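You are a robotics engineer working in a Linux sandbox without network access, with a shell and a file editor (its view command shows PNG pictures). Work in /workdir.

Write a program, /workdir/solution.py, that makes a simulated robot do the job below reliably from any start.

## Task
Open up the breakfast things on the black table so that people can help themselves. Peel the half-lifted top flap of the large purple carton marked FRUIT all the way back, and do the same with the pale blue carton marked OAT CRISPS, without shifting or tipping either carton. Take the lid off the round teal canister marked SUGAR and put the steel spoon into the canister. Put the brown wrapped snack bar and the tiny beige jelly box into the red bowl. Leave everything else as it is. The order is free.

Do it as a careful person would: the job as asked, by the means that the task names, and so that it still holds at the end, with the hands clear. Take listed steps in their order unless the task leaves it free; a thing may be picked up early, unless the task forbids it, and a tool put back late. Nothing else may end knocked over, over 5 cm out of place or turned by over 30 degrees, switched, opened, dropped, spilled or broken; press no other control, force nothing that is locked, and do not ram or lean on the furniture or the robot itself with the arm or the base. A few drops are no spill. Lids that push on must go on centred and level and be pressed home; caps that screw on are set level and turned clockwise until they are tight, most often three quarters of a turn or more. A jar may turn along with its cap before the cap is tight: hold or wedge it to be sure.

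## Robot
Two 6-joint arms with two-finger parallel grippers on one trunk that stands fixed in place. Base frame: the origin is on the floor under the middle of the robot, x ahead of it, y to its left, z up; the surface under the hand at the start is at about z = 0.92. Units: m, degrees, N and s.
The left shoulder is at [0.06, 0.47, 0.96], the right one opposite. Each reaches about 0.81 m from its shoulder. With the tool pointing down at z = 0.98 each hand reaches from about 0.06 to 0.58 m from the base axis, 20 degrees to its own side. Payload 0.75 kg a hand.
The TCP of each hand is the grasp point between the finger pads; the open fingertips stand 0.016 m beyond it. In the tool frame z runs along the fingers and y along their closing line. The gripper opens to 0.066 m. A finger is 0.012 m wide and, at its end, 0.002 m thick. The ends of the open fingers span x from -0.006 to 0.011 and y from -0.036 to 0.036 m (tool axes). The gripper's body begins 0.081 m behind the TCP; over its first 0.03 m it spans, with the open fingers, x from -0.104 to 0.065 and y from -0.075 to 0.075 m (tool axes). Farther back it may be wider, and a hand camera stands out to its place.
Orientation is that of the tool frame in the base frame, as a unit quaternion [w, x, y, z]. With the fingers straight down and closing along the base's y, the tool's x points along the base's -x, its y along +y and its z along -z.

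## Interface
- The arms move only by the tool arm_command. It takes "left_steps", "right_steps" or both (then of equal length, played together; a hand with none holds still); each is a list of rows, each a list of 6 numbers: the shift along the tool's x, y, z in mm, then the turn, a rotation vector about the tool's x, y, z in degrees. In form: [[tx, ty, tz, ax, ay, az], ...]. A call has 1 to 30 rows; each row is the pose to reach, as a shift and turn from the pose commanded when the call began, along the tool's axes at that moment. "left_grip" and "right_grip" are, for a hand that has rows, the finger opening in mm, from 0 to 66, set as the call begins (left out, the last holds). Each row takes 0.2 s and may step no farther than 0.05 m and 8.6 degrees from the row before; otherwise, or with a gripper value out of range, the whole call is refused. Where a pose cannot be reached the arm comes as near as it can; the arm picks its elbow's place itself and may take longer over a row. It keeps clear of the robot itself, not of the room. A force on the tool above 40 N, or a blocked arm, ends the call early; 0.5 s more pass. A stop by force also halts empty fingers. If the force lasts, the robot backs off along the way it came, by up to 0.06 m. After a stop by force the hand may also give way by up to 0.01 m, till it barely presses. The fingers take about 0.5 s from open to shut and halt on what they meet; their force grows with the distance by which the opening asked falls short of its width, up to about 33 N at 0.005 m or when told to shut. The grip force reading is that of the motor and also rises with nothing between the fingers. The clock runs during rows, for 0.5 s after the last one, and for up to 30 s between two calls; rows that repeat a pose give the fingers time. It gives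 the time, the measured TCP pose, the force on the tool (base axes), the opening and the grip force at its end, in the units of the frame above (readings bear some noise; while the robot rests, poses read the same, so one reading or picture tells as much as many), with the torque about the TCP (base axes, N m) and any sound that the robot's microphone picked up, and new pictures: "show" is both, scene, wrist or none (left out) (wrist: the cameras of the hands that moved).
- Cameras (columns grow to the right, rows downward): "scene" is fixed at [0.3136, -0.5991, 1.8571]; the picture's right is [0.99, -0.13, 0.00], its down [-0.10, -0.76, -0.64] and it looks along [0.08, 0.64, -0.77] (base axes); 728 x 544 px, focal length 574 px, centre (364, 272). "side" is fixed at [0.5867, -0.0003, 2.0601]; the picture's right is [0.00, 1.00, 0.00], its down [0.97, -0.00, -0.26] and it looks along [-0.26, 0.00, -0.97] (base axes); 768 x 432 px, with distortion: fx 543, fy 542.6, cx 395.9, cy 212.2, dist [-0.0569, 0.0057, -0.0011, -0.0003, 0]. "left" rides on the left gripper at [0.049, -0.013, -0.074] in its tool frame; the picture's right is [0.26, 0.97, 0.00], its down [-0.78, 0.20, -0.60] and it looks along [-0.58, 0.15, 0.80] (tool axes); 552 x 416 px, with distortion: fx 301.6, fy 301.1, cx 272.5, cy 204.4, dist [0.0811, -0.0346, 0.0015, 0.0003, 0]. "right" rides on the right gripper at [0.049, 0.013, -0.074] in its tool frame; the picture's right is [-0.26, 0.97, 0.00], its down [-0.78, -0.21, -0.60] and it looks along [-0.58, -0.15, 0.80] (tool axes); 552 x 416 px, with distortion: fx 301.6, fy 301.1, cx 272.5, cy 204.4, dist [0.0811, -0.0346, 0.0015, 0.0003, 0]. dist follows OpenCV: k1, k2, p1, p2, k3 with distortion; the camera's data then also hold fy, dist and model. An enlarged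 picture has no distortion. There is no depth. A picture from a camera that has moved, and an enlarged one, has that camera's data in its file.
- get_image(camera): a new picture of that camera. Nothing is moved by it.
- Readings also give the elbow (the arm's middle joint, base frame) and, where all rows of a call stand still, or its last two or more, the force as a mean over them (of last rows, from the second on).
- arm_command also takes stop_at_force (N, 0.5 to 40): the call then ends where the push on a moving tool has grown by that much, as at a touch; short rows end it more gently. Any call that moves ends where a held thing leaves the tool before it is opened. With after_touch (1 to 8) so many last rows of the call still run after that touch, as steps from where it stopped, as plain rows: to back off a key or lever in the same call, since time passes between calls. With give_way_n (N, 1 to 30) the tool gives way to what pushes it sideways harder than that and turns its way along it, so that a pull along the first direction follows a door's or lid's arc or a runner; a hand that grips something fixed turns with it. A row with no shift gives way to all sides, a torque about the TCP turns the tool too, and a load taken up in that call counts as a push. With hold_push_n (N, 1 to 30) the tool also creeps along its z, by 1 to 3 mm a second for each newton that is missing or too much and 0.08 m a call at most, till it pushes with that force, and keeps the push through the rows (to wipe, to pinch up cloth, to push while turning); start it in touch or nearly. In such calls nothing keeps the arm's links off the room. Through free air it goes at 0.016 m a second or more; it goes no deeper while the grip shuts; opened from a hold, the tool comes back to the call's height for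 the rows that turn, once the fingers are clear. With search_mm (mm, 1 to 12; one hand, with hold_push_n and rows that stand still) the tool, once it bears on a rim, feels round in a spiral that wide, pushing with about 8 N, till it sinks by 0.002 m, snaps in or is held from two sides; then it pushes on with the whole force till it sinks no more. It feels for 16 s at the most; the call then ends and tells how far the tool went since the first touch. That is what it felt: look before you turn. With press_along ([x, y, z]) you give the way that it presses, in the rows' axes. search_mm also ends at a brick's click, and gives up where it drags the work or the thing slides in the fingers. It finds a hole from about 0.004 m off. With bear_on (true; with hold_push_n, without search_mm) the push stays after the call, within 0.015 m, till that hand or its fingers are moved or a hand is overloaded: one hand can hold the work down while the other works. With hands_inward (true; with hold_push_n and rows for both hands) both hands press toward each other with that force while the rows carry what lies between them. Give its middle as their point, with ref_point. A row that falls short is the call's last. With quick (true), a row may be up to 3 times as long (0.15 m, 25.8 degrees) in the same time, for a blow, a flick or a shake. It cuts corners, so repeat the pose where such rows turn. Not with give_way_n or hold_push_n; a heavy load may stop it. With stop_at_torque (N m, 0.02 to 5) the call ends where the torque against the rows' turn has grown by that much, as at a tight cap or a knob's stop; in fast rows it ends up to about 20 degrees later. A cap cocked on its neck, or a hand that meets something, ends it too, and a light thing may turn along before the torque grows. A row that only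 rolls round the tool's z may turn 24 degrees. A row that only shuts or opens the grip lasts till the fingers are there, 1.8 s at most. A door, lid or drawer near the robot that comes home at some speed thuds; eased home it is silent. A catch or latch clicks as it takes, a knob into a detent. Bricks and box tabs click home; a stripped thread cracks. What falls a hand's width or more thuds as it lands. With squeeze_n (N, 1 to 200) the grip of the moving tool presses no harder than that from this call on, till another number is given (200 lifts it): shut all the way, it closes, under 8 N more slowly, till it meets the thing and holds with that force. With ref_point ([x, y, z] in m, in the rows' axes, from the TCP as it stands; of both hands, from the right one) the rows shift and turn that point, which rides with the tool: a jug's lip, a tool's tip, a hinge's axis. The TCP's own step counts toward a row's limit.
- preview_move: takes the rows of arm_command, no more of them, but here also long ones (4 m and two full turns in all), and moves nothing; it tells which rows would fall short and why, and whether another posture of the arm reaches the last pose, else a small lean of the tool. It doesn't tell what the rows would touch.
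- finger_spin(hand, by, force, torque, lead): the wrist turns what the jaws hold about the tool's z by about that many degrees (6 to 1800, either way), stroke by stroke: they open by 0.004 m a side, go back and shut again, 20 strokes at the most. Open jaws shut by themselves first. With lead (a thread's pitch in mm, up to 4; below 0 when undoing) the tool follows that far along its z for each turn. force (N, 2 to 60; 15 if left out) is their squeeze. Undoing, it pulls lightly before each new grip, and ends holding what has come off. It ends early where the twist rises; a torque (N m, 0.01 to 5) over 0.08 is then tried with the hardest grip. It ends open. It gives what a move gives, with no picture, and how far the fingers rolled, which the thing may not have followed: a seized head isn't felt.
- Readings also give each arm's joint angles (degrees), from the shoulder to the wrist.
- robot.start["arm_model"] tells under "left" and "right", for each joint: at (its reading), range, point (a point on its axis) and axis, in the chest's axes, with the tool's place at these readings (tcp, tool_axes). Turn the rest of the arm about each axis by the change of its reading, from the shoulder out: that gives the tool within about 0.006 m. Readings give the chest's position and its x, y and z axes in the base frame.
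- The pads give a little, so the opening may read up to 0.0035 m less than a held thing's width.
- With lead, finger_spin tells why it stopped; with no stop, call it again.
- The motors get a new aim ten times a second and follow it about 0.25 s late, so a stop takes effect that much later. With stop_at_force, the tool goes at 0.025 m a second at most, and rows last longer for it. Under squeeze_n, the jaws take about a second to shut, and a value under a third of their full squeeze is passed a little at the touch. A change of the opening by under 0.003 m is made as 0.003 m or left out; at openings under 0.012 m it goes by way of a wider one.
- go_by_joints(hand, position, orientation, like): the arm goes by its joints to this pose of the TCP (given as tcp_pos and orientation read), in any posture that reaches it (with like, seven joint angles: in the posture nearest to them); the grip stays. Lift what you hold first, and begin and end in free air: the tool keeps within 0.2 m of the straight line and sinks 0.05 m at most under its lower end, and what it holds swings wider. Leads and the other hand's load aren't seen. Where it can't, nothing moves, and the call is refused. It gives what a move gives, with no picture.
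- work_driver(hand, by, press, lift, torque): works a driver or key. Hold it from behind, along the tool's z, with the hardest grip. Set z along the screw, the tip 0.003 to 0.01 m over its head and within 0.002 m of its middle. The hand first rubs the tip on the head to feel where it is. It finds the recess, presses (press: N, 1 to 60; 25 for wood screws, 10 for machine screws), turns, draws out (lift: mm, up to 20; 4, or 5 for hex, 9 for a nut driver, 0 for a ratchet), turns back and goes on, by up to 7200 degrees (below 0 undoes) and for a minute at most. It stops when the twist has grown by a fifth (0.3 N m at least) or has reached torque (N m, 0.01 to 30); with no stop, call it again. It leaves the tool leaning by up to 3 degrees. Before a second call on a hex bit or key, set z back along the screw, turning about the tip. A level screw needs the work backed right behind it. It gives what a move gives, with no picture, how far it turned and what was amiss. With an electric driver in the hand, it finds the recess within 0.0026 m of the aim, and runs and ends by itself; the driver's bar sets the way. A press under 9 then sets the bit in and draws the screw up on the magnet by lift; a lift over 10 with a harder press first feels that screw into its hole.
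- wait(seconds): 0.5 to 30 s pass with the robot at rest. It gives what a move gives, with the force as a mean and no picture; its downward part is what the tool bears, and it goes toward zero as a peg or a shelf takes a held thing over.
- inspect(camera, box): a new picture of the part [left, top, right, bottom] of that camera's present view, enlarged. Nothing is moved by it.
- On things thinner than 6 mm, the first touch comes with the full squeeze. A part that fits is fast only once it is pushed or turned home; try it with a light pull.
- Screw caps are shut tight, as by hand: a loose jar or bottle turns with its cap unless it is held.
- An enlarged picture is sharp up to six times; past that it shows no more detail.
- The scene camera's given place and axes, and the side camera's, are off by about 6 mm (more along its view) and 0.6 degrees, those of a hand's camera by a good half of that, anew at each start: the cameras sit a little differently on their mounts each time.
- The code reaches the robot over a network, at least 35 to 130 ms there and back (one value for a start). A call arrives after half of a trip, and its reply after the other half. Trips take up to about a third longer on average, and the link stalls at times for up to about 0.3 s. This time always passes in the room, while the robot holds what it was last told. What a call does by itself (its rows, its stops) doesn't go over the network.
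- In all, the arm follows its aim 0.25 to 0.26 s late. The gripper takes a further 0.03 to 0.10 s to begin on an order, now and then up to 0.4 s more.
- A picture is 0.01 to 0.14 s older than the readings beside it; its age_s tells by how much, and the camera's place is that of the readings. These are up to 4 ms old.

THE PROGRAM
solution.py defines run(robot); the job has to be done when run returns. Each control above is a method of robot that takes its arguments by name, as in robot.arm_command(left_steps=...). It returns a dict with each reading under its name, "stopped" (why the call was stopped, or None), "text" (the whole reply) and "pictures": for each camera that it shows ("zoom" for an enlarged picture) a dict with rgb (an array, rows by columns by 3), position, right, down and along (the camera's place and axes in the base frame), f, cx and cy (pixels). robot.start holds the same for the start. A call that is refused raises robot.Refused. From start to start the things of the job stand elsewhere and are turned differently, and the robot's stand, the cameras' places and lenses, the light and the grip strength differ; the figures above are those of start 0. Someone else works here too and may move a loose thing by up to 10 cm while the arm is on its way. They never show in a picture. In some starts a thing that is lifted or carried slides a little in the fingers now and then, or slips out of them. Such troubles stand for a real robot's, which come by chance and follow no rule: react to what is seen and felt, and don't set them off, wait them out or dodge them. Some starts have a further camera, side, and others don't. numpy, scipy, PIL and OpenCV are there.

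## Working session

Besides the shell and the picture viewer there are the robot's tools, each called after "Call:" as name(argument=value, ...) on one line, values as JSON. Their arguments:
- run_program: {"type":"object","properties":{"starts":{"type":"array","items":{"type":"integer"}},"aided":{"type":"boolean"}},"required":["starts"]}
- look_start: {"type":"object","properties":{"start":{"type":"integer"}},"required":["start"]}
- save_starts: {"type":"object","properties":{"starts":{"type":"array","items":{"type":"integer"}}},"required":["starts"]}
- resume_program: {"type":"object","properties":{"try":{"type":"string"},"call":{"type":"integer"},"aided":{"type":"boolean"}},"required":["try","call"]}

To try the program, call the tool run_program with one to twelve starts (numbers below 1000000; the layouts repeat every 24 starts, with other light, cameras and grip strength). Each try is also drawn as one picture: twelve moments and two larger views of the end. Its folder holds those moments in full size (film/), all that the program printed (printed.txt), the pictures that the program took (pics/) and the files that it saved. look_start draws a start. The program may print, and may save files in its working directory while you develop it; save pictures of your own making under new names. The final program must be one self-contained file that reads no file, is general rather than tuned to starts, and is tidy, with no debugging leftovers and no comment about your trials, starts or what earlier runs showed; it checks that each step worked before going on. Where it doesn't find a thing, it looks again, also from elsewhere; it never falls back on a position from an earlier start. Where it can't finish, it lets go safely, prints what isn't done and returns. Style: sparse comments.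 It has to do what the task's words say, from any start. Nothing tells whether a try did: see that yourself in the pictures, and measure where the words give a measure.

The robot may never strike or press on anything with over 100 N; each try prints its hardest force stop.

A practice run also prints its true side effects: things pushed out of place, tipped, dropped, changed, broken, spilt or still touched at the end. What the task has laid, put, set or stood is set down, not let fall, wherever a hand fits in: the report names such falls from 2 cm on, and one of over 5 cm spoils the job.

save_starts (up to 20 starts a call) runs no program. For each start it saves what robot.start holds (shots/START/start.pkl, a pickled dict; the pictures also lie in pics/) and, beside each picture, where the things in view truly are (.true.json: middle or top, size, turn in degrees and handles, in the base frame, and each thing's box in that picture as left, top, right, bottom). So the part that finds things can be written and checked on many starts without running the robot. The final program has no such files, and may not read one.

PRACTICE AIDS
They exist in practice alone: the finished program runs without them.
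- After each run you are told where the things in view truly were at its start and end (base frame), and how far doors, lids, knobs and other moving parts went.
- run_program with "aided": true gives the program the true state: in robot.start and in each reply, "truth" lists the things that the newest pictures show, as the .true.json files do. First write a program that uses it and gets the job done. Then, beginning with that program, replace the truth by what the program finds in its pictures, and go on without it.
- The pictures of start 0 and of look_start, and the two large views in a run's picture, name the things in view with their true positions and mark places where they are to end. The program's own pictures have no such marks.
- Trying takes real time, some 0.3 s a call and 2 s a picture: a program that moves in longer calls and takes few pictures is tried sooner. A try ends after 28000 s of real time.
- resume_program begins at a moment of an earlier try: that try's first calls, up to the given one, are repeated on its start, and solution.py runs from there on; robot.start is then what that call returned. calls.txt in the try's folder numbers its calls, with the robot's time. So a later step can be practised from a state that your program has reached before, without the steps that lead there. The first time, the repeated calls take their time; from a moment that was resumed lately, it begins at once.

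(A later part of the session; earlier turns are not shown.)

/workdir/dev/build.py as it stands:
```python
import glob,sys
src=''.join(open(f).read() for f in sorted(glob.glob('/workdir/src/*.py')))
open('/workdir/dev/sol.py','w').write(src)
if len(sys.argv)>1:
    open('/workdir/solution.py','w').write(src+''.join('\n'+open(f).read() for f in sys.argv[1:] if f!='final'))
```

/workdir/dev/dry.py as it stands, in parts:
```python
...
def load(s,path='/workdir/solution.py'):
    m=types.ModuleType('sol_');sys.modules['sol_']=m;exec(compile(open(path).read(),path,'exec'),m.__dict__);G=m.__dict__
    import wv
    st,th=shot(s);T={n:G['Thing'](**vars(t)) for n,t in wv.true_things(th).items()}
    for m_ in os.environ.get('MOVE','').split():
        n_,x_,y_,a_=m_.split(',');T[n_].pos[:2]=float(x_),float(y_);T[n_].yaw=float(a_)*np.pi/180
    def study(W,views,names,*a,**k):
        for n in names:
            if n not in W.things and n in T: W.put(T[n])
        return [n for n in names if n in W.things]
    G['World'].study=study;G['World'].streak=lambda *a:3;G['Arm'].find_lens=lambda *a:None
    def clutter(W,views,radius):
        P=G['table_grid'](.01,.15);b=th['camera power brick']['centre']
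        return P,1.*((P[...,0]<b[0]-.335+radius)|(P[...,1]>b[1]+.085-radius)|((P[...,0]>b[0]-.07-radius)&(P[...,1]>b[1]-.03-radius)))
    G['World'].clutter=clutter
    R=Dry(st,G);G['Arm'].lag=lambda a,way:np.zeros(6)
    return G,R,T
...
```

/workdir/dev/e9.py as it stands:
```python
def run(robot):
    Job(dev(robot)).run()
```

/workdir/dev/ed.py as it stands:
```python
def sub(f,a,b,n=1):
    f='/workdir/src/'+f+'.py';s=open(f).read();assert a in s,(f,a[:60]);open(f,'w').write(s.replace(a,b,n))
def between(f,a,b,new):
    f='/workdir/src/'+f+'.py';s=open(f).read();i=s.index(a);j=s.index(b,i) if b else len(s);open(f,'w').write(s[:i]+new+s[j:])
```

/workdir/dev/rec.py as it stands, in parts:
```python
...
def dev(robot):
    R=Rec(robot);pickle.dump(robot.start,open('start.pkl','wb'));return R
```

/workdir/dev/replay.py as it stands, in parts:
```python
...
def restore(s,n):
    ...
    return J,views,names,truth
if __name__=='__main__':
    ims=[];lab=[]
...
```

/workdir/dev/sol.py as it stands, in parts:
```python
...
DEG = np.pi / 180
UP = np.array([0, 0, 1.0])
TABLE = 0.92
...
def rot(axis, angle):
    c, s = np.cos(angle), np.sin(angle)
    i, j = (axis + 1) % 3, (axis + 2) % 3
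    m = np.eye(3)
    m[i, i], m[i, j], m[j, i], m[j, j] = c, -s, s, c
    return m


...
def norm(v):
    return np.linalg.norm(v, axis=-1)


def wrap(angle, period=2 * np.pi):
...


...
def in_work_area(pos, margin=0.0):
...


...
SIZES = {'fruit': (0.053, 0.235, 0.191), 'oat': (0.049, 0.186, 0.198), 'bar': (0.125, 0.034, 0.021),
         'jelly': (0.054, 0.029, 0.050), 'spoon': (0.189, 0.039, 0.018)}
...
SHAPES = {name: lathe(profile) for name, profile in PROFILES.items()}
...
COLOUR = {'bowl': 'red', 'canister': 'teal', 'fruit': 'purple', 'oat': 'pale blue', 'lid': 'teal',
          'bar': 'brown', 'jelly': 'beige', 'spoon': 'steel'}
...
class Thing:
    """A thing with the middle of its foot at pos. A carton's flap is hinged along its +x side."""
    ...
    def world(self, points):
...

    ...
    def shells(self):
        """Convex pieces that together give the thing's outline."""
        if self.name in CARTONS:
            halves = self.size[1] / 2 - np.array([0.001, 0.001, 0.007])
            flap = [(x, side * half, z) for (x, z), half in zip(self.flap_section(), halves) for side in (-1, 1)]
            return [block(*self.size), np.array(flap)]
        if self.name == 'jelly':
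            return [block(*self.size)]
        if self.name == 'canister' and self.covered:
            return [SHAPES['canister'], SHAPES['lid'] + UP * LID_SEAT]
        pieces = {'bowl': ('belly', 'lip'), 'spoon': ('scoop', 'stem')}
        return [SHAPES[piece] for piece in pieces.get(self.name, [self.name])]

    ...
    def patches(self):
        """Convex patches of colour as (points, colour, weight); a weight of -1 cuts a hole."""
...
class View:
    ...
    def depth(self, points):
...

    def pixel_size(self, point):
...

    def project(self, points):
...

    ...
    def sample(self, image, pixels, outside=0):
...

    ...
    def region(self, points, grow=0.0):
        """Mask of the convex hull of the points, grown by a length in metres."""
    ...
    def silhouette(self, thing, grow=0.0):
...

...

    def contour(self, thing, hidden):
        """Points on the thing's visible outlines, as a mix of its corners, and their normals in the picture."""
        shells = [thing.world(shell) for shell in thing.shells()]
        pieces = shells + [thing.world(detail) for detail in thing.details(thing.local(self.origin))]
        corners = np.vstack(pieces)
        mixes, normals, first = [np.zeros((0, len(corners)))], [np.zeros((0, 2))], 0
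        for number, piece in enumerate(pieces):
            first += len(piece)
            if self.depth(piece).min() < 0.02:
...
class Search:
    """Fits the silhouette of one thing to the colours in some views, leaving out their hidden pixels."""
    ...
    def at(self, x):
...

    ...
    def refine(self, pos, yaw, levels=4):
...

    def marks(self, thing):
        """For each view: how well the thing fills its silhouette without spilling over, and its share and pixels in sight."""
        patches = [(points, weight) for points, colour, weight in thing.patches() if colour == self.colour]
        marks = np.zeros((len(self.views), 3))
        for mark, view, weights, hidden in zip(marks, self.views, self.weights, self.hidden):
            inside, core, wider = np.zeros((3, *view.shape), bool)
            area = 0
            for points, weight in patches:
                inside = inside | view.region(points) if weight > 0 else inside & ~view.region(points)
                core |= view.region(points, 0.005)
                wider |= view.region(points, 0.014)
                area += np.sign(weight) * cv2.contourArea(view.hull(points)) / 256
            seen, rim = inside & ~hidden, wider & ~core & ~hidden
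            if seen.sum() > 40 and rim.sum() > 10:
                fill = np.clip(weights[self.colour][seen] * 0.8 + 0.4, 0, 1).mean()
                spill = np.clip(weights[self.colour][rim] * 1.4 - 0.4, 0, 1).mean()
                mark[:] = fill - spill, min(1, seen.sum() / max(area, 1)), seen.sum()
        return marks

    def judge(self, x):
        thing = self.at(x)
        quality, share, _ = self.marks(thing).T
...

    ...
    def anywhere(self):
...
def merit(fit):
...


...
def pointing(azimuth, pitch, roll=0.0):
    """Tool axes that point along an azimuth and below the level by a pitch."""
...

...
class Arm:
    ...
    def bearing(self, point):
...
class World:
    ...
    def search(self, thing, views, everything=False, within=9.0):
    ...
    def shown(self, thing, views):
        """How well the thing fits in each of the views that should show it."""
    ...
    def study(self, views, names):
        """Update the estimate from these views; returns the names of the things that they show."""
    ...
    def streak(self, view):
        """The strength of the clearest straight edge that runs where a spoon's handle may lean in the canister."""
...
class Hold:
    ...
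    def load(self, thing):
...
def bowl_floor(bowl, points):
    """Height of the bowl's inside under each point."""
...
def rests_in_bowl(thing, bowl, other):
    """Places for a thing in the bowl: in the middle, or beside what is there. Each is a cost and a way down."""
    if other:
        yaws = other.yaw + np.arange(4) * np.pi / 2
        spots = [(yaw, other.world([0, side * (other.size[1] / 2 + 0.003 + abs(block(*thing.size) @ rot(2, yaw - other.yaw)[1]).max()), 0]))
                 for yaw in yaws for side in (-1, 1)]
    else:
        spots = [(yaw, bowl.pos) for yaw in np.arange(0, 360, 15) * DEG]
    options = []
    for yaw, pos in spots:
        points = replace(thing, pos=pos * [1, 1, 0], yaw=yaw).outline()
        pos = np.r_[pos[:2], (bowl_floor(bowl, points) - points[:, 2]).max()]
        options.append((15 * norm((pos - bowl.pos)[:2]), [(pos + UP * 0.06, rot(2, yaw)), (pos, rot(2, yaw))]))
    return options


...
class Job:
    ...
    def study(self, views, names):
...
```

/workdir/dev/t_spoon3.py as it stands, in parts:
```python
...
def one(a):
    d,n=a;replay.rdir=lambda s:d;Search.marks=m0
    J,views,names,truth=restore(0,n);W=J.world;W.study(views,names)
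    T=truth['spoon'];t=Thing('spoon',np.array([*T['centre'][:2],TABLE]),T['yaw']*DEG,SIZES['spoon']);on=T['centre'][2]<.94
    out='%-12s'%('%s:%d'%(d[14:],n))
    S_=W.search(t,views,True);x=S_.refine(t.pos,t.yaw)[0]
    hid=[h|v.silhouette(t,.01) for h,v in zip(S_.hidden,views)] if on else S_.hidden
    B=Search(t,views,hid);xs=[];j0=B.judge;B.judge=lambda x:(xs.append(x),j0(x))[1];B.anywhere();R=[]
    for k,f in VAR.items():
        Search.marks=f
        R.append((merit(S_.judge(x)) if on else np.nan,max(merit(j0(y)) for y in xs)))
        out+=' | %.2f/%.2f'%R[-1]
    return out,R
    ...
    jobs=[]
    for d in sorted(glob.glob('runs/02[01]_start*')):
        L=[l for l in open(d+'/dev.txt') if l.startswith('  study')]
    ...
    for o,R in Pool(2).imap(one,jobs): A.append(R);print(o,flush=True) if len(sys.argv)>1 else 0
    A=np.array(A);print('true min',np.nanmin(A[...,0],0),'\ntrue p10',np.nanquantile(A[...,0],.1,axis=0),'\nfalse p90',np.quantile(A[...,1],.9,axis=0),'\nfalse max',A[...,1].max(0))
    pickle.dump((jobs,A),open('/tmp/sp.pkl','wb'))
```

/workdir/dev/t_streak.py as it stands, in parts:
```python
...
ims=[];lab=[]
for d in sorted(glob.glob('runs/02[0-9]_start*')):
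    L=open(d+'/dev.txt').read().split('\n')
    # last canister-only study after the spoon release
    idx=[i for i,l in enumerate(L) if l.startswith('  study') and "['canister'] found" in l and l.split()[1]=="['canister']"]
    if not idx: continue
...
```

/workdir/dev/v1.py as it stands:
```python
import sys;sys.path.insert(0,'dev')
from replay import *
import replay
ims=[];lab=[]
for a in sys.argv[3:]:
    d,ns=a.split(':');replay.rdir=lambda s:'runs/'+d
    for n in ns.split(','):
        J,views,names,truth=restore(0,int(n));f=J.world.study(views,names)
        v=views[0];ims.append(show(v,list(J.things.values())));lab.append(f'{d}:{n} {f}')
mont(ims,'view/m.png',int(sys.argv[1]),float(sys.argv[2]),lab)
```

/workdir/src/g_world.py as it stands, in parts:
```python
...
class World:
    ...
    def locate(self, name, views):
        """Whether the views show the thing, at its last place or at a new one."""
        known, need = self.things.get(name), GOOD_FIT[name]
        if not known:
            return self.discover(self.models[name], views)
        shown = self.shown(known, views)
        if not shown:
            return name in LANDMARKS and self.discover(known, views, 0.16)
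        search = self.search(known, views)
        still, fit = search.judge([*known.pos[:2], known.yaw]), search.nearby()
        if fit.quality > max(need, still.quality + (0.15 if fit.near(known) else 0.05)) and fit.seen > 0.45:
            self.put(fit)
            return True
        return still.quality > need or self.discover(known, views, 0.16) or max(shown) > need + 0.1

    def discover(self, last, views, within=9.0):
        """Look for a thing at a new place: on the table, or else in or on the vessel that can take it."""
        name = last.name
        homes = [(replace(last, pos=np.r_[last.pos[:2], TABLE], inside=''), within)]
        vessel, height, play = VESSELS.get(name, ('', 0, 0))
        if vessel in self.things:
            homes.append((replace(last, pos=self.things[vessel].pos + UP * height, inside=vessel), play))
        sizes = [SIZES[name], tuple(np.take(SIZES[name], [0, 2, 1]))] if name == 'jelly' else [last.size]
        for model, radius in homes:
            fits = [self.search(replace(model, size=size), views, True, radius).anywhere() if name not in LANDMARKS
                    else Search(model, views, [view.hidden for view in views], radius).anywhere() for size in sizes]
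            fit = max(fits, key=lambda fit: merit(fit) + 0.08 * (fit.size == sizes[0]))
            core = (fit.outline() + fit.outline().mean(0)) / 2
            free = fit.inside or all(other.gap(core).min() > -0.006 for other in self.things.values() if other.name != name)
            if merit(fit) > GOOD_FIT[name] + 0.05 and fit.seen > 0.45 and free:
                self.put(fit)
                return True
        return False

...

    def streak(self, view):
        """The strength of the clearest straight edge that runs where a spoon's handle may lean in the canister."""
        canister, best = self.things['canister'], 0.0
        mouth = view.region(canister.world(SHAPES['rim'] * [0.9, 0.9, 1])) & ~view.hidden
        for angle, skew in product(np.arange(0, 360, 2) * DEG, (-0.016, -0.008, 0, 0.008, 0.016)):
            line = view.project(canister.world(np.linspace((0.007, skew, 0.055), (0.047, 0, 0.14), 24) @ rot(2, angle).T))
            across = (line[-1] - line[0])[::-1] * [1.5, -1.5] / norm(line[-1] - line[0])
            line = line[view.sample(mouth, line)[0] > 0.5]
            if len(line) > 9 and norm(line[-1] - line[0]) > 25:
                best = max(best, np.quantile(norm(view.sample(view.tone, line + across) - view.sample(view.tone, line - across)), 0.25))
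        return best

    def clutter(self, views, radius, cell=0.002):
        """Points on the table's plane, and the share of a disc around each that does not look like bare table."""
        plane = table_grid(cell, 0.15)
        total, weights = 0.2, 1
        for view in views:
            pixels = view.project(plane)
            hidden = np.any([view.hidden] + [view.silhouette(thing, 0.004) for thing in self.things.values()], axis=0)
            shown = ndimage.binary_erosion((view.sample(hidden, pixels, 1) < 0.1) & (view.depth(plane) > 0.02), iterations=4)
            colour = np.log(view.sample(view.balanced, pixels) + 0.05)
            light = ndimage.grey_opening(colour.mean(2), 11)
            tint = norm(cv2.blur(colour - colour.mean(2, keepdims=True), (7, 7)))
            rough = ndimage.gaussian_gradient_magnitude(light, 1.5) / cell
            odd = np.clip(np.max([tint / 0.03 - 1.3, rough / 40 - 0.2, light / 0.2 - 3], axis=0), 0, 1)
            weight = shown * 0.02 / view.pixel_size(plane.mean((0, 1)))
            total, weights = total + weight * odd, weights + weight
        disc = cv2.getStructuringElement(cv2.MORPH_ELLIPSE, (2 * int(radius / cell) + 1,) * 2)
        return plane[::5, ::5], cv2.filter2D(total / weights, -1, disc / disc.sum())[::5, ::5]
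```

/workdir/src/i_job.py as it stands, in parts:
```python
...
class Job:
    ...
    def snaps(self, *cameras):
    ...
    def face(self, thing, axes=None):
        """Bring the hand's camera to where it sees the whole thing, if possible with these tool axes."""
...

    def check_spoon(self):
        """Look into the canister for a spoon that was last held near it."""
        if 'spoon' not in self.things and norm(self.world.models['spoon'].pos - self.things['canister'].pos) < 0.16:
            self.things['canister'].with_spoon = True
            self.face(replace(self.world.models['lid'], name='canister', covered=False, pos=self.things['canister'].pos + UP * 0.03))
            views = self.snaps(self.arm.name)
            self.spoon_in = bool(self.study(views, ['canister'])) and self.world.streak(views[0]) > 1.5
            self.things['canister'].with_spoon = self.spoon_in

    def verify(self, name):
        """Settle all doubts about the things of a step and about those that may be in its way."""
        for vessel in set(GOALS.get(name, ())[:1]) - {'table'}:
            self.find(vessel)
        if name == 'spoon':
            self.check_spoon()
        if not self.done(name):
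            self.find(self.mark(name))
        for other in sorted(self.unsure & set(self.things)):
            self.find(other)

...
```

```bash
cd /workdir && python3 - <<'E'
import pickle,numpy as np
jobs,A=pickle.load(open('/tmp/sp.pkl','rb'))
for (d,n),a in zip(jobs,A):
    if not(a[0,0]>.72 and a[2,0]>.65) or a[0,1]>.62 or a[2,1]>.52: print('%-8s'%('%s:%d'%(d[14:],n)),' | '.join('%.2f/%.2f'%tuple(x) for x in a))
E
```

```text
2:455    0.79/0.63 | 0.88/0.62 | 0.86/0.50 | 0.85/0.57 | 0.83/0.47 | 0.89/0.53 | 0.89/0.47 | 0.86/0.44
20:395   0.80/0.64 | 0.79/0.59 | 0.69/0.48 | 0.74/0.35 | 0.63/0.20 | 0.73/0.37 | 0.69/0.50 | 0.64/0.10
20:399   0.73/0.63 | 0.75/0.56 | 0.73/0.41 | 0.74/0.43 | 0.72/0.30 | 0.79/0.55 | 0.71/0.36 | 0.71/0.19
20:406   0.81/0.63 | 0.83/0.64 | 0.81/0.43 | 0.69/0.56 | 0.68/0.34 | 0.68/0.49 | 0.77/0.36 | 0.64/0.18
22:393   0.85/0.54 | 0.87/0.62 | 0.87/0.59 | 0.85/0.58 | 0.84/0.55 | 0.88/0.66 | 0.85/0.53 | 0.83/0.49
7:15     0.87/0.61 | 0.83/0.62 | 0.70/0.52 | 0.82/0.59 | 0.69/0.49 | 0.71/0.50 | 0.62/0.42 | 0.61/0.39
7:353    0.79/0.51 | 0.83/0.66 | 0.72/0.59 | 0.81/0.51 | 0.69/0.29 | 0.69/0.29 | 0.56/0.54 | 0.53/0.25
7:364    0.77/0.43 | 0.78/0.60 | 0.60/0.40 | 0.76/0.47 | 0.58/0.26 | 0.59/0.28 | 0.37/0.36 | 0.36/0.21
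8:15     0.69/0.53 | 0.79/0.61 | 0.73/0.40 | 0.68/0.54 | 0.62/0.33 | 0.68/0.41 | 0.67/0.27 | 0.56/0.19
8:451    0.71/0.57 | 0.86/0.55 | 0.79/0.29 | 0.82/0.51 | 0.76/0.25 | 0.83/0.29 | 0.74/0.08 | 0.70/0.04
8:455    0.68/0.53 | 0.74/0.56 | 0.61/0.48 | 0.70/0.50 | 0.56/0.42 | 0.63/0.55 | 0.58/0.39 | 0.53/0.33
8:462    0.52/0.54 | 0.64/0.59 | 0.44/0.51 | 0.60/0.55 | 0.41/0.43 | 0.43/0.60 | 0.45/0.42 | 0.41/0.35
11:285   0.77/0.68 | 0.80/0.69 | 0.71/0.60 | 0.75/0.68 | 0.66/0.59 | 0.67/0.64 | 0.64/0.60 | 0.59/0.58
12:15    0.81/0.58 | 0.83/0.59 | 0.77/0.53 | 0.81/0.42 | 0.75/0.39 | 0.80/0.65 | 0.72/0.45 | 0.70/0.38
15:283   0.78/0.66 | 0.79/0.68 | 0.68/0.47 | 0.78/0.62 | 0.67/0.37 | 0.69/0.65 | 0.70/0.34 | 0.69/0.26
15:290   0.71/0.66 | 0.71/0.66 | 0.51/0.47 | 0.70/0.62 | 0.50/0.36 | 0.50/0.65 | 0.47/0.33 | 0.46/0.21
16:15    0.66/0.55 | 0.76/0.69 | 0.69/0.58 | 0.70/0.65 | 0.63/0.55 | 0.83/0.74 | 0.64/0.45 | 0.58/0.41
16:283   0.66/0.50 | 0.80/0.54 | 0.76/0.49 | 0.77/0.40 | 0.74/0.35 | 0.83/0.49 | 0.70/0.42 | 0.67/0.28
16:287   0.25/0.51 | 0.25/0.56 | 0.22/0.49 | 0.25/0.52 | 0.22/0.35 | 0.22/0.37 | 0.20/0.43 | 0.20/0.29
16:295   0.18/0.47 | 0.18/0.51 | 0.16/0.30 | 0.18/0.45 | 0.16/0.25 | 0.16/0.25 | 0.15/0.26 | 0.15/0.21
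21:335   0.68/0.49 | 0.75/0.56 | 0.69/0.43 | 0.73/0.51 | 0.67/0.36 | 0.73/0.45 | 0.60/0.42 | 0.59/0.37
21:342   0.58/0.60 | 0.69/0.62 | 0.61/0.43 | 0.67/0.58 | 0.58/0.37 | 0.73/0.47 | 0.64/0.45 | 0.61/0.39
15:348   nan/0.44 | nan/0.55 | nan/0.41 | nan/0.48 | nan/0.33 | nan/0.50 | nan/0.31 | nan/0.24
15:364   nan/0.53 | nan/0.55 | nan/0.36 | nan/0.48 | nan/0.27 | nan/0.33 | nan/0.26 | nan/0.17
15:380   nan/0.63 | nan/0.69 | nan/0.48 | nan/0.66 | nan/0.45 | nan/0.65 | nan/0.30 | nan/0.25
15:385   nan/0.58 | nan/0.68 | nan/0.43 | nan/0.63 | nan/0.38 | nan/0.41 | nan/0.31 | nan/0.25
15:389   nan/0.62 | nan/0.65 | nan/0.45 | nan/0.60 | nan/0.37 | nan/0.62 | nan/0.24 | nan/0.16
15:413   nan/0.51 | nan/0.65 | nan/0.38 | nan/0.63 | nan/0.37 | nan/0.37 | nan/0.22 | nan/0.21
15:452   nan/0.47 | nan/0.46 | nan/0.16 | nan/0.34 | nan/0.02 | nan/0.19 | nan/0.06 | nan/-0.09
15:545   nan/0.52 | nan/0.50 | nan/0.31 | nan/0.34 | nan/0.15 | nan/0.28 | nan/0.22 | nan/0.06
15:552   nan/0.68 | nan/0.66 | nan/0.52 | nan/0.61 | nan/0.48 | nan/0.59 | nan/0.49 | nan/0.35
```

```bash
cd /workdir && grep "study.*spoon" runs/021_start16/dev.txt | cut -c1-150; python3 dev/t_spoon2.py 021_start16:287 021_start16:295 020_start8:462 021_start21:342 021_start11:285
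```

```text
  study15 ['jelly', 'bar', 'oat', 'spoon', 'bowl', 'canister', 'fruit'] found ['bowl', 'canister', 'fruit', 'oat', 'bar', 'jelly', 'spoon'] :: bowl 3,
  study17 ['bowl', 'canister', 'fruit', 'oat', 'bar', 'jelly', 'spoon'] found ['bowl', 'canister', 'fruit', 'oat', 'bar', 'jelly', 'spoon'] :: bowl 3,
  study67 ['bowl', 'canister', 'fruit', 'oat', 'jelly', 'spoon'] found ['bowl', 'canister', 'fruit', 'oat', 'jelly', 'spoon'] :: bowl 3,-1/0 | caniste
  study121 ['bowl', 'canister', 'fruit', 'oat', 'spoon'] found ['bowl', 'canister', 'fruit', 'oat', 'spoon'] :: bowl 2,-2/0 | canister 2,-3/0 | fruit 
  study174 ['bowl', 'canister', 'fruit', 'oat', 'spoon'] found ['bowl', 'canister', 'fruit', 'oat', 'spoon'] :: bowl 2,-2/0 | canister 2,-3/0 | fruit 
  study232 ['bowl', 'canister', 'fruit', 'oat', 'spoon'] found ['bowl', 'canister', 'fruit', 'oat', 'spoon'] :: bowl 2,-2/0 | canister 1,-3/0 | fruit 
  study279 ['bowl', 'canister', 'fruit', 'oat', 'spoon', 'lid'] found ['bowl', 'canister', 'fruit', 'oat', 'lid', 'spoon'] :: bowl 2,-2/0 | canister 2
  study283 ['spoon'] found ['spoon'] :: spoon 2,-3/0 cpu0.5
  study287 ['spoon'] found ['spoon'] :: spoon 1,-3/0 cpu0.4
  study295 ['spoon'] found ['spoon'] :: spoon 1,-3/0 cpu0.5
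```

View /workdir/view/m.png

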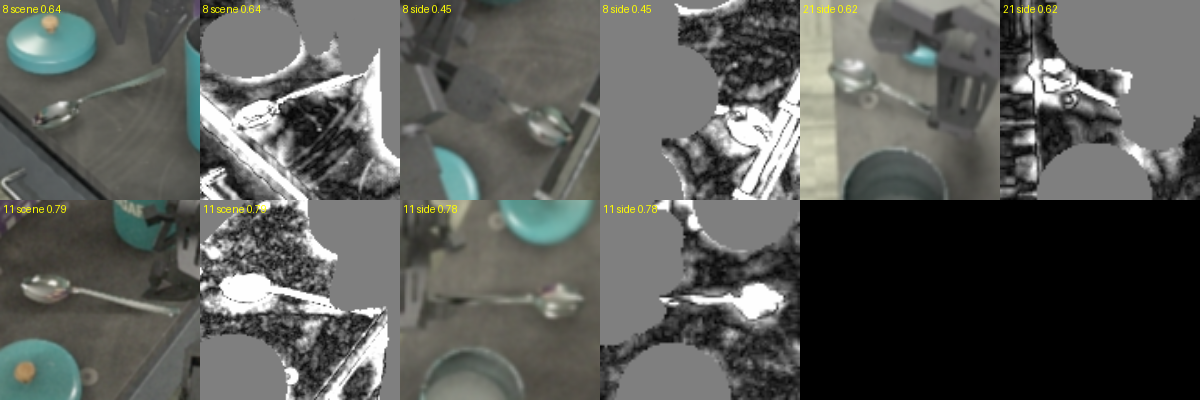

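```bash
cd /workdir && cat > dev/t_spoon4.py <<'E'
import sys,re;sys.path.insert(0,'dev')
from replay import *
import replay,sol,t_survey
m0=Search.marks
def mk(k=1,g0=.005,g1=.014,rs=0,two=False,fmin=False):
  def marks(self, thing):
    out=m0(self,thing)
    (scoop,_,_),(stem,_,_)=thing.patches()
    for mark,view,weights,hidden in zip(out,self.views,self.weights,self.hidden):
        if not mark[1]: continue
        w=weights['steel'];F=np.clip(w*.8+.4,0,1);Sp=np.clip(w*1.4-.4,0,1)
        a,b=view.region(scoop)&~hidden,view.region(stem)&~hidden
        rim0=view.region(stem,g1)&~view.region(stem,g0)&~view.region(scoop,.014);rim=rim0&~hidden
        if rim.sum()<10 or b.sum()<10: mark[:]=0;continue
        fill=min(F[b].mean(),F[a].mean() if a.sum()>10 else 1) if fmin else F[a|b].mean()
        mark[0]=fill-k*Sp[rim].mean()-rs*(1-rim.sum()/rim0.sum())*b.sum()/view.region(stem).sum()
    return out
  return marks
VAR={'base':m0,'A2':mk(2),'A2n':mk(2,.003,.01),'A3':mk(3),'A2w':mk(2,.005,.025),'A2r':mk(2,rs=.7),'A2wr':mk(2,.005,.025,rs=.7),'M2wr':mk(2,.005,.025,rs=.7,fmin=True)}
def one(a):
    d,n,side=a;Search.marks=m0
    if n is None:
        W,views,T=t_survey.load(d);t=T['spoon'];names=COLOUR.keys()-{'lid'}
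    else:
        replay.rdir=lambda s:d
        J,views,names,truth=restore(0,n);W=J.world;T=truth['spoon'];t=Thing('spoon',np.array([*T['centre'][:2],TABLE]),T['yaw']*DEG,SIZES['spoon'])
    if not side: views=[v for v in views if v.camera.name!='side']
    W.study(views,names)
    S_=W.search(t,views,True);x=S_.refine(t.pos,t.yaw)[0]
    hid=[h|v.silhouette(t,.01) for h,v in zip(S_.hidden,views)]
    B=Search(t,views,hid);xs=[];j0=B.judge;B.judge=lambda x:(xs.append(x),j0(x))[1];B.anywhere();R=[]
    for k,f in VAR.items():
        Search.marks=f
        R.append((merit(S_.judge(x)),max(merit(j0(y)) for y in xs)))
    return R
if __name__=='__main__':
    jobs=[(s,None,1) for s in t_survey.S]+[(d,15,1) for d in sorted(glob.glob('runs/02[01]_start*'))]
    from multiprocessing import Pool
    cv2.setNumThreads(1);print(list(VAR));A=np.array(Pool(2).map(one,jobs))
    print('true min',A[...,0].min(0),'\ntrue mean',A[...,0].mean(0),'\nfalse mean',A[...,1].mean(0),'\nfalse max',A[...,1].max(0));D=A[...,0]-A[...,1];print('margin min',D.min(0),'\nmean',D.mean(0),'\nz',D.mean(0)/D.std(0))
    print('dprime',(A[...,0].mean(0)-A[...,1].mean(0))/(A[...,0].std(0)+A[...,1].std(0)))
E
time OMP_NUM_THREADS=1 python3 dev/t_spoon4.py
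```

```text
['base', 'A2', 'A2n', 'A3', 'A2w', 'A2r', 'A2wr', 'M2wr']
true min [0.66 0.57 0.54 0.38 0.65 0.53 0.6  0.57] 
true mean [0.8  0.77 0.72 0.7  0.8  0.73 0.76 0.72] 
false mean [0.5  0.39 0.32 0.27 0.45 0.3  0.34 0.25] 
false max [0.61 0.58 0.54 0.55 0.65 0.48 0.51 0.43]
margin min [ 0.11  0.01  0.   -0.1   0.05  0.18  0.19  0.24] 
mean [0.3  0.37 0.4  0.43 0.35 0.44 0.42 0.47] 
z [3.39 2.22 2.27 1.72 2.24 3.54 3.57 3.57]
dprime [2.51 1.97 1.98 1.5  2.   2.62 2.79 2.68]
real	1m35.764s
user	3m1.742s
sys	0m2.456s
```

```bash
cd /workdir && cat > dev/t_spoon5.py <<'E'
import sys,re;sys.path.insert(0,'dev')
from replay import *
import replay,sol,t_survey
def ridge(view,hidden,a,b,half):
    line=np.linspace(a,b,24);px=view.project(line);d=px[-1]-px[0]
    if norm(d)<25 or view.depth(line).min()<.02: return np.nan
    n=d[::-1]*[1,-1]/norm(d)/view.pixel_size(line[12]);best=-9
    ok=np.all([view.sample(hidden,px+k*n*half,1)[0]<.5 for k in(-1,0,1)],0)
    if ok.sum()<12: return np.nan
    for sh in (-.002,0,.002):
        l,c,r=(view.sample(view.tone,px[ok]+n*(sh+k*half))[0] for k in(-1,0,1))
        best=max(best,np.median(np.minimum(norm(c-l),norm(c-r))-norm(l-r)))
    return best
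def stem(S_,t):
    r=np.array([ridge(v,h,*t.world([(-.088,0,.002),(.01,0,.013)]),.009) for v,h in zip(S_.views,S_.hidden)])
    w=np.array([1/v.pixel_size(t.pos) for v in S_.views])*~np.isnan(r)
    return np.nansum(np.clip(r,-1,1.5)*w)/w.sum() if w.sum() else -1
def one(a):
    d,n,side=a
    if n is None:
        W,views,T=t_survey.load(d);t=T['spoon'];names=COLOUR.keys()-{'lid'}
    else:
        replay.rdir=lambda s:d
        J,views,names,truth=restore(0,n);W=J.world;T=truth['spoon'];t=Thing('spoon',np.array([*T['centre'][:2],TABLE]),T['yaw']*DEG,SIZES['spoon'])
    W.study(views,names)
    S_=W.search(t,views,True);x=S_.refine(t.pos,t.yaw)[0]
    hid=[h|v.silhouette(t,.01) for h,v in zip(S_.hidden,views)]
    B=Search(t,views,hid);xs=[];j0=B.judge;B.judge=lambda x:(xs.append(x),j0(x))[1];B.anywhere()
    return '%s:%s true %.2f %.2f  false '%(str(d)[-7:],n,merit(S_.judge(x)),stem(S_,S_.at(x)))+' | '.join('%.2f %.2f'%(merit(j0(y)),stem(B,B.at(y))) for y in xs)
if __name__=='__main__':
    jobs=[(s,None,1) for s in t_survey.S]+[(d,15,1) for d in sorted(glob.glob('runs/02[01]_start*'))]+[('runs/021_start15',n,1) for n in (279,380,385,545)]
    from multiprocessing import Pool
    cv2.setNumThreads(1)
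    for o in Pool(2).map(one,jobs): print(o)
E
time OMP_NUM_THREADS=1 python3 dev/t_spoon5.py
```

```text
25:None true 0.81 1.50  false 0.37 -0.44 | 0.45 -0.07 | 0.41 -0.53 | 0.44 -1.00
27:None true 0.78 1.23  false 0.45 -0.65 | 0.58 -0.82 | 0.45 -0.50 | 0.40 0.17
28:None true 0.84 1.43  false 0.41 -0.18 | 0.44 -0.85 | 0.35 -0.41 | 0.40 -1.00
30:None true 0.76 1.14  false 0.40 -0.23 | 0.42 -0.87 | 0.61 -1.00
32:None true 0.71 1.06  false 0.44 -0.82 | 0.40 -0.59 | 0.38 -0.42 | 0.40 -1.00
34:None true 0.72 1.50  false 0.40 -0.44 | 0.50 -0.44 | 0.44 -0.66
36:None true 0.83 1.44  false 0.50 -0.34 | 0.49 -0.82 | 0.39 -0.42 | 0.49 -0.26
39:None true 0.82 1.18  false 0.46 -0.87 | 0.41 -0.57 | 0.42 -0.27 | 0.49 -1.00
41:None true 0.76 1.41  false 0.44 -0.87 | 0.43 0.36 | 0.37 0.16 | 0.40 -1.00
43:None true 0.83 1.31  false 0.41 -0.49 | 0.45 -0.67 | 0.35 -0.48 | 0.39 -0.69
45:None true 0.75 1.36  false 0.47 -0.96 | 0.35 -0.00 | 0.40 -0.25 | 0.41 -1.00
46:None true 0.85 1.50  false 0.52 -0.13 | 0.47 -1.00 | 0.48 -0.18 | 0.40 0.00
_start2:15 true 0.86 1.50  false 0.43 -0.32 | 0.42 -0.08 | 0.45 -0.71 | 0.18 -1.00
start20:15 true 0.76 1.49  false 0.46 -0.15 | 0.42 -1.00
start22:15 true 0.86 1.31  false 0.32 -0.40 | 0.36 0.69 | 0.39 -0.14 | 0.39 -0.60
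_start7:15 true 0.87 1.50  false 0.37 -0.55 | 0.33 -0.03 | 0.61 -0.10 | 0.29 -0.42
_start8:15 true 0.69 0.87  false 0.41 -0.88 | 0.33 -0.46 | 0.43 -0.41 | 0.53 -1.00
start11:15 true 0.81 1.26  false 0.40 -0.39 | 0.44 -0.58 | 0.38 -0.68
start12:15 true 0.81 1.50  false 0.42 -0.48 | 0.53 -0.43 | 0.58 -1.00 | 0.41 -0.44
start13:15 true 0.87 1.43  false 0.46 -0.42 | 0.56 -0.52 | 0.50 -1.00 | 0.55 -1.00
start15:15 true 0.85 1.23  false 0.47 -0.63 | 0.52 0.08
start16:15 true 0.66 1.50  false 0.23 -0.18 | 0.43 -1.00 | 0.55 -1.00 | 0.31 -1.00
start21:15 true 0.81 1.46  false 0.42 -0.83 | 0.51 -0.70 | 0.48 0.69
start15:279 true 0.79 1.50  false 0.48 -1.00 | 0.51 -0.62 | 0.59 0.85 | 0.54 -1.00
start15:380 true 0.41 -1.00  false 0.56 0.47 | 0.63 0.81 | 0.63 0.73 | 0.36 -0.07
start15:385 true 0.42 -1.00  false 0.51 -0.05 | 0.58 -1.00 | 0.43 -0.96 | 0.36 -0.66
start15:545 true 0.25 -1.00  false 0.45 -0.93 | 0.44 -1.00 | 0.41 -0.78 | 0.52 -0.73
real	1m30.863s
user	2m52.825s
sys	0m1.616s
```

```bash
cd /workdir && cat > dev/t_streak2.py <<'E'
import sys,re;sys.path.insert(0,'dev')
from replay import *
import replay
def ridge(view,hidden,a,b,half,agg):
    line=np.linspace(a,b,24);px=view.project(line);d=px[-1]-px[0]
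    n=d[::-1]*[1,-1]/norm(d)/view.pixel_size(line[12])*half
    ok=np.all([view.sample(hidden,px+k*n,1)[0]<.5 for k in(-1,0,1)],0)
    if ok.sum()<10 or norm(d)<25: return np.nan
    l,c,r=(view.sample(view.tone,px[ok]+n*k)[0] for k in(-1,0,1))
    return agg(np.minimum(norm(c-l),norm(c-r))-norm(l-r))
mean=lambda v:np.clip(v,-1,1.5).mean()
def one(d):
    L=open(d+'/dev.txt').read().split('\n')
    idx=[i for i,l in enumerate(L) if l.startswith('  study') and "['canister'] found" in l and l.split()[1]=="['canister']"]
    if not idx: return ''
    n=int(L[idx[-1]].split()[0][5:]);replay.rdir=lambda s:d
    J,views,names,truth=restore(0,n);f=J.world.study(views,names);v=views[0];c=J.things['canister']
    if truth['spoon']['centre'][2]<1 or c.covered: return ''
    off=np.subtract(truth['spoon']['centre'],truth['canister']['centre']);a0=np.arctan2(off[1],off[0])
    mouth=v.region(c.world(SHAPES['rim']))
    hid=np.float32(v.hidden|(v.silhouette(c)&~mouth))
    out='%-10s old %.2f'%(d[5:],J.world.streak(v))
    for lo,hi,agg in ((0,1,np.median),(0,1.45,np.median),(0,1.45,mean),(.3,1.45,mean)):
        A=np.arange(0,360,2)*DEG;S_=[]
        for a in A:
            r=[]
            for skew in(-.016,-.008,0,.008,.016):
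                p,q=c.world(np.array([(.007,skew,.055),(.047,0,.14)])@rot(2,a).T)
                r.append(ridge(v,hid,p+lo*(q-p),p+hi*(q-p),.008,agg))
            S_.append(np.nanmax(r+[-9]))
        S_=np.array(S_);near=abs(wrap(A-a0))<30*DEG
        out+=' | %.2f/%.2f'%(S_[near].max(),S_[~near].max())
    return out
from multiprocessing import Pool
cv2.setNumThreads(1)
for o in Pool(2).map(one,sorted(glob.glob('runs/01[6-9]_start*')+glob.glob('runs/02[0-9]_start*'))):
    if o: print(o)
E
time OMP_NUM_THREADS=1 python3 dev/t_streak2.py
```

```text
multiprocessing.pool.RemoteTraceback: 
"""
Traceback (most recent call last):
  File "/workdir/dev/t_streak2.py", line 13, in one
    L=open(d+'/dev.txt').read().split('\n')
      ~~~~^^^^^^^^^^^^^^
FileNotFoundError: [Errno 2] No such file or directory: 'runs/018_start5/dev.txt'
"""

The above exception was the direct cause of the following exception:

Traceback (most recent call last):
  File "/workdir/dev/t_streak2.py", line 36, in <module>
    for o in Pool(2).map(one,sorted(glob.glob('runs/01[6-9]_start*')+glob.glob('runs/02[0-9]_start*'))):
             ~~~~~~~~~~~^^^^^^^^^^^^^^^^^^^^^^^^^^^^^^^^^^^^^^^^^^^^^^^^^^^^^^^^^^^^^^^^^^^^^^^^^^^^^^^
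FileNotFoundError: [Errno 2] No such file or directory: 'runs/018_start5/dev.txt'

real	0m8.286s
user	0m15.392s
sys	0m0.208s
```

```bash
cd /workdir && sed -i "s#sorted(glob.glob('runs/01\[6-9\]_start\*')+glob.glob('runs/02\[0-9\]_start\*'))#[d for d in sorted(glob.glob('runs/01[679]_start*')+glob.glob('runs/02[0-9]_start*')) if glob.glob(d+'/dev.txt')]#" dev/t_streak2.py && time OMP_NUM_THREADS=1 python3 dev/t_streak2.py
```

```text
016_start0 old 2.69 | 3.98/-0.08 | 3.14/1.00 | 0.80/0.46 | 1.03/0.66
016_start10 old 0.00 | 4.47/-1.08 | 5.76/-0.45 | 1.38/-0.23 | 1.27/1.38
016_start3 old 2.01 | 4.04/0.06 | 2.36/0.85 | 0.55/0.38 | 1.06/0.19
016_start4 old 0.00 | -9.00/-9.00 | -3.92/-0.09 | -0.80/0.18 | -0.71/-0.05
017_start10 old 2.74 | 2.31/-0.22 | 1.83/3.49 | 0.79/0.71 | 0.85/0.00
017_start3 old 2.90 | 1.07/-0.16 | -0.09/0.30 | 0.17/0.32 | 0.45/0.47
017_start6 old 2.13 | 4.39/-0.21 | 2.86/0.78 | 0.89/0.75 | 0.89/0.12
020_start2 old 2.15 | 1.48/-0.25 | 0.87/-0.25 | 0.63/-0.12 | 0.83/0.05
020_start22 old 3.03 | 1.60/-0.10 | 0.87/0.25 | 0.29/0.26 | 0.47/-0.09
020_start7 old 2.55 | 3.09/-0.02 | 2.32/0.71 | 0.72/0.29 | 0.93/0.17
020_start8 old 5.63 | 6.02/-0.05 | 1.38/6.70 | 0.41/1.50 | 0.45/1.50
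021_start11 old 8.04 | 7.63/-0.07 | 6.42/10.24 | 1.38/1.50 | 1.40/1.50
021_start12 old 3.90 | 1.17/-0.14 | 1.49/0.58 | 0.51/0.36 | 0.77/-0.03
021_start13 old 4.73 | 5.18/-0.18 | -0.26/-0.20 | 0.19/-0.13 | 0.61/0.17
021_start15 old 1.23 | 2.61/-0.13 | 1.38/-0.08 | 0.42/-0.14 | 0.56/-0.13
021_start16 old 3.83 | 4.48/-0.06 | 4.35/5.65 | 1.19/1.50 | 1.21/1.50
021_start21 old 4.29 | 2.54/-0.17 | 1.27/-0.16 | 0.56/0.02 | 0.63/0.44
real	0m9.362s
user	0m15.638s
sys	0m0.224s
```

```bash
cd /workdir && python3 - <<'E'
import sys;sys.path.insert(0,'/workdir/dev')
from ed import *
sub('c_view','''    def contour(self, thing, hidden):''','''    def ridge(self, ends, hidden):
        """How clearly a thin bar between two points stands out from a ground that is alike on both its sides."""
        line = self.project(np.linspace(*ends, 24))
        along = line[-1] - line[0]
        across = along[::-1] * [0.009, -0.009] / max(norm(along), 1) / self.pixel_size(ends.mean(0))
        strips = np.array([line - across, line, line + across])
        seen = self.sample(hidden, strips, 1).max(0) < 0.5
        if seen.sum() < 7 or seen.mean() * norm(along) < 20:
            return 0.0
        left, middle, right = self.sample(self.tone, strips[:, seen])
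        return np.median(np.minimum(norm(middle - left), norm(middle - right)) - norm(left - right))

    def contour(self, thing, hidden):''')
sub('d_find','''                mark[:] = fill - spill, min(1, seen.sum() / max(area, 1)), seen.sum()
''','''                mark[:] = fill - spill, min(1, seen.sum() / max(area, 1)), seen.sum()
                if thing.name == 'spoon':
                    ridge = max(view.ridge(thing.world([(-0.088, y, 0.002), (0.01, y, 0.013)]), hidden) for y in (-0.002, 0, 0.002))
                    mark[0] += 0.15 * np.clip(ridge - 0.8, -1.8, 0.7)
''')
between('g_world','''    def streak(self, view):''','''    def clutter(''','''    def shows_handle(self, view):
        """Whether something thin leans in the canister."""
        canister = self.things['canister']
        hidden = np.float32(view.hidden | ~view.region(canister.world(SHAPES['rim'])))
        return any(view.ridge(canister.world(np.array([(0.007, skew, 0.055), (0.047, 0, 0.14)]) @ rot(2, angle).T), hidden) > 0.55
                   for angle, skew in product(np.arange(0, 360, 2) * DEG, (0, -0.008, 0.008, -0.016, 0.016)))

''')
sub('g_world','''            return self.discover(self.models[name], views)
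''','''            return self.discover(self.models[name], views, 0.3 if in_work_area(self.models[name].pos, 0.15) else 9.0)
''')
sub('g_world','def discover(self, last, views, within=9.0):','def discover(self, last, views, within):')
between('i_job','''    def check_spoon(self):''','''    def verify(''','''    def check_spoon(self):
        """Look into the canister, from several sides if need be, for a spoon that was last held near it."""
        pos = self.things['canister'].pos
        if 'spoon' in self.things or norm(self.world.models['spoon'].pos - pos) > 0.16:
            return
        self.things['canister'].with_spoon = True
        mouth = replace(self.world.models['lid'], name='canister', covered=False, pos=pos + UP * 0.03)
        for roll in (0, 90, -90):
            self.face(mouth, pointing(self.arm.bearing(pos), 75 * DEG, roll * DEG) if roll else None)
            views = self.snaps(self.arm.name)
            self.spoon_in = bool(self.study(views, ['canister'])) and self.world.shows_handle(views[0])
            if self.spoon_in:
                return
        self.things['canister'].with_spoon = False

''')
E
sed -n '/def between/,$p' dev/ed.py; grep -n "def shows_handle" -A12 src/g_world.py | head -20; grep -n "def verify" -B3 -A2 src/i_job.py
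```

```text
def between(f,a,b,new):
    f='/workdir/src/'+f+'.py';s=open(f).read();i=s.index(a);j=s.index(b,i) if b else len(s);open(f,'w').write(s[:i]+new+s[j:])
202:    def shows_handle(self, view):
203-        """Whether something thin leans in the canister."""
204-        canister = self.things['canister']
205-        hidden = np.float32(view.hidden | ~view.region(canister.world(SHAPES['rim'])))
206-        return any(view.ridge(canister.world(np.array([(0.007, skew, 0.055), (0.047, 0, 0.14)]) @ rot(2, angle).T), hidden) > 0.55
207-                   for angle, skew in product(np.arange(0, 360, 2) * DEG, (0, -0.008, 0.008, -0.016, 0.016)))
208-
209-    def clutter(self, views, radius, cell=0.002):
210-        """Points on the table's plane, and the share of a disc around each that does not look like bare table."""
211-        plane = table_grid(cell, 0.15)
212-        total, weights = 0.2, 1
213-        for view in views:
214-            pixels = view.project(plane)
137-                return
138-        self.things['canister'].with_spoon = False
139-
140:    def verify(self, name):
141-        """Settle all doubts about the things of a step and about those that may be in its way."""
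142-        for vessel in set(GOALS.get(name, ())[:1]) - {'table'}:
```

```bash
cd /workdir && python3 - <<'E'
import sys;sys.path.insert(0,'/workdir/dev')
from ed import *
sub('g_world','''            return self.discover(self.models[name], views, 0.3 if in_work_area(self.models[name].pos, 0.15) else 9.0)
''','''            return self.discover(self.models[name], views)
''')
sub('g_world','def discover(self, last, views, within):','def discover(self, last, views, within=9.0):')
sub('h_plan','''        pos = np.r_[pos[:2], (bowl_floor(bowl, points) - points[:, 2]).max()]
''','''        pos = np.r_[pos[:2], (bowl_floor(bowl, points) - points[:, 2]).max() - 0.004 * bool(other and thing.name == 'jelly')]
''')
E
sed -i "s/G\['World'\].streak=lambda \*a:3/G['World'].shows_handle=lambda *a:True/" dev/dry.py
python3 dev/build.py dev/rec.py dev/e9.py
cat > dev/t_streak3.py <<'E'
import sys,re;sys.path.insert(0,'dev')
from replay import *
import replay
def one(d):
    L=open(d+'/dev.txt').read().split('\n')
    idx=[i for i,l in enumerate(L) if l.startswith('  study') and "['canister'] found" in l and l.split()[1]=="['canister']"]
    if not idx: return ''
    n=int(L[idx[-1]].split()[0][5:]);replay.rdir=lambda s:d
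    J,views,names,truth=restore(0,n);f=J.world.study(views,names);v=views[0];c=J.things['canister']
    if truth['spoon']['centre'][2]<1 or c.covered: return ''
    off=np.subtract(truth['spoon']['centre'],truth['canister']['centre']);a0=np.arctan2(off[1],off[0])
    hid=np.float32(v.hidden|~v.region(c.world(SHAPES['rim'])));A=np.arange(0,360,2)*DEG
    S_=np.array([max(v.ridge(c.world(np.array([(.007,skew,.055),(.047,0,.14)])@rot(2,a).T),hid) for skew in(-.016,-.008,0,.008,.016)) for a in A]);near=abs(wrap(A-a0))<30*DEG
    out='%-10s %s %.2f/%.2f'%(d[5:],J.world.shows_handle(v),S_[near].max(),S_[~near].max())
    # spoon looks
    for l in L:
        if l.startswith('  study') and "'spoon'" in l.split('found')[0] and (l.split()[1]=="['spoon']" or 'study15 ' in l or "'lid'" in l):
            n=int(l.split()[0][5:]);J,views,names,truth=restore(0,n);W=J.world
            if truth['spoon']['centre'][2]>.94: continue
            f=W.study(views,names);t=W.things.get('spoon')
            if t is None: out+=' | %d none'%n;continue
            S_=W.search(t,views);out+=' | %d %d %.2f max%.2f'%(n,'spoon' in f,S_.judge([*t.pos[:2],t.yaw]).quality,max(W.shown(t,views),default=0))
    return out
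from multiprocessing import Pool
cv2.setNumThreads(1)
for o in Pool(2).map(one,[d for d in sorted(glob.glob('runs/01[7]_start*')+glob.glob('runs/02[0-9]_start*')) if glob.glob(d+'/dev.txt')]):
    if o: print(o)
E
time OMP_NUM_THREADS=1 python3 dev/t_streak3.py
```

```text
017_start10 True 2.03/0.00 | 15 1 0.85 max0.98 | 267 1 0.85 max0.95 | 271 1 0.89 max0.93 | 274 1 0.86 max0.90 | 280 1 0.63 max0.67
017_start3 True 1.80/0.00 | 15 1 0.89 max1.03 | 299 1 0.86 max0.86 | 303 1 0.93 max0.93 | 306 1 0.68 max0.92 | 312 1 0.73 max0.98
017_start6 True 4.66/0.00 | 15 1 0.86 max0.93 | 308 1 0.77 max0.92 | 312 1 0.72 max0.72 | 315 1 0.76 max0.80 | 321 1 0.76 max0.79
020_start2 True 2.28/0.00 | 15 1 0.96 max1.05 | 440 1 0.97 max1.04 | 444 1 0.91 max1.04 | 448 1 0.91 max1.05 | 455 1 0.90 max1.06
020_start22 True 1.76/0.00 | 15 1 0.93 max1.01 | 388 1 0.84 max0.96 | 393 1 0.95 max1.00 | 397 1 0.91 max1.03 | 404 1 0.94 max1.04
020_start7 True 2.73/0.00 | 15 1 0.94 max1.02 | 348 1 0.96 max0.99 | 353 1 0.87 max1.00 | 357 1 0.92 max0.97 | 364 1 0.84 max0.97
020_start8 True 6.50/0.00 | 15 1 0.70 max0.91 | 447 1 0.81 max0.87 | 451 1 0.81 max0.81 | 455 1 0.79 max0.87 | 462 1 0.80 max0.88
021_start11 True 9.26/0.00 | 15 1 0.89 max0.96 | 276 1 0.79 max0.79 | 281 1 0.84 max0.90 | 285 1 0.81 max0.89 | 292 1 0.83 max0.91
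021_start12 True 1.96/0.00 | 15 1 0.93 max1.01 | 278 1 0.93 max1.01 | 282 1 0.93 max1.00 | 286 1 0.87 max0.98 | 293 1 0.86 max0.95
021_start13 True 6.92/0.00 | 15 1 0.97 max1.01 | 274 1 0.66 max1.06 | 279 1 0.99 max1.03 | 283 1 0.83 max0.99 | 290 1 0.98 max1.00
021_start15 True 2.67/0.00 | 15 1 0.91 max0.98 | 274 1 0.92 max0.97 | 279 1 0.89 max0.97 | 283 1 0.89 max0.96 | 290 1 0.80 max0.83
021_start16 True 5.10/0.00 | 15 1 0.77 max0.81 | 279 1 0.70 max0.70 | 283 1 0.78 max0.84 | 287 1 0.96 max0.96 | 295 1 0.97 max0.97
021_start21 True 2.46/0.00 | 15 1 0.90 max0.95 | 326 1 0.76 max0.83 | 331 1 0.85 max0.88 | 335 1 0.61 max0.89 | 342 1 0.60 max0.62
real	1m5.755s
user	2m1.995s
sys	0m1.095s
```

```bash
cd /workdir && python3 dev/v1.py 3 0.7 021_start21:331,335,342 017_start10:280 020_start8:462 021_start16:295; python3 - <<'E'
import sys;sys.path.insert(0,'/workdir/dev')
from replay import *
import replay
for d,n in (('021_start21',335),('021_start21',342),('017_start10',280)):
    replay.rdir=lambda s:'/workdir/runs/'+d
    J,views,names,truth=restore(0,n);W=J.world;W.study(views,names);t=W.things['spoon'];print(d,n,W.search(t,views).marks(t).tolist())
E
```

```text
021_start21 335 [[0.6126719564199448, 0.999202699045687, 5899.0], [0.8890265077352524, 0.45150394424610385, 165.0], [0.5399229574203491, 0.91326160826062, 379.0]]
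021_start21 342 [[0.6187082231044769, 1.0, 8084.0], [0.32336581230163575, 0.28395601582747626, 104.0], [0.4965810227394104, 0.858522248232529, 356.0]]
017_start10 280 [[0.672943189740181, 0.9513318636053635, 7405.0], [0.4318597364425659, 0.8906755599621434, 386.0]]
```

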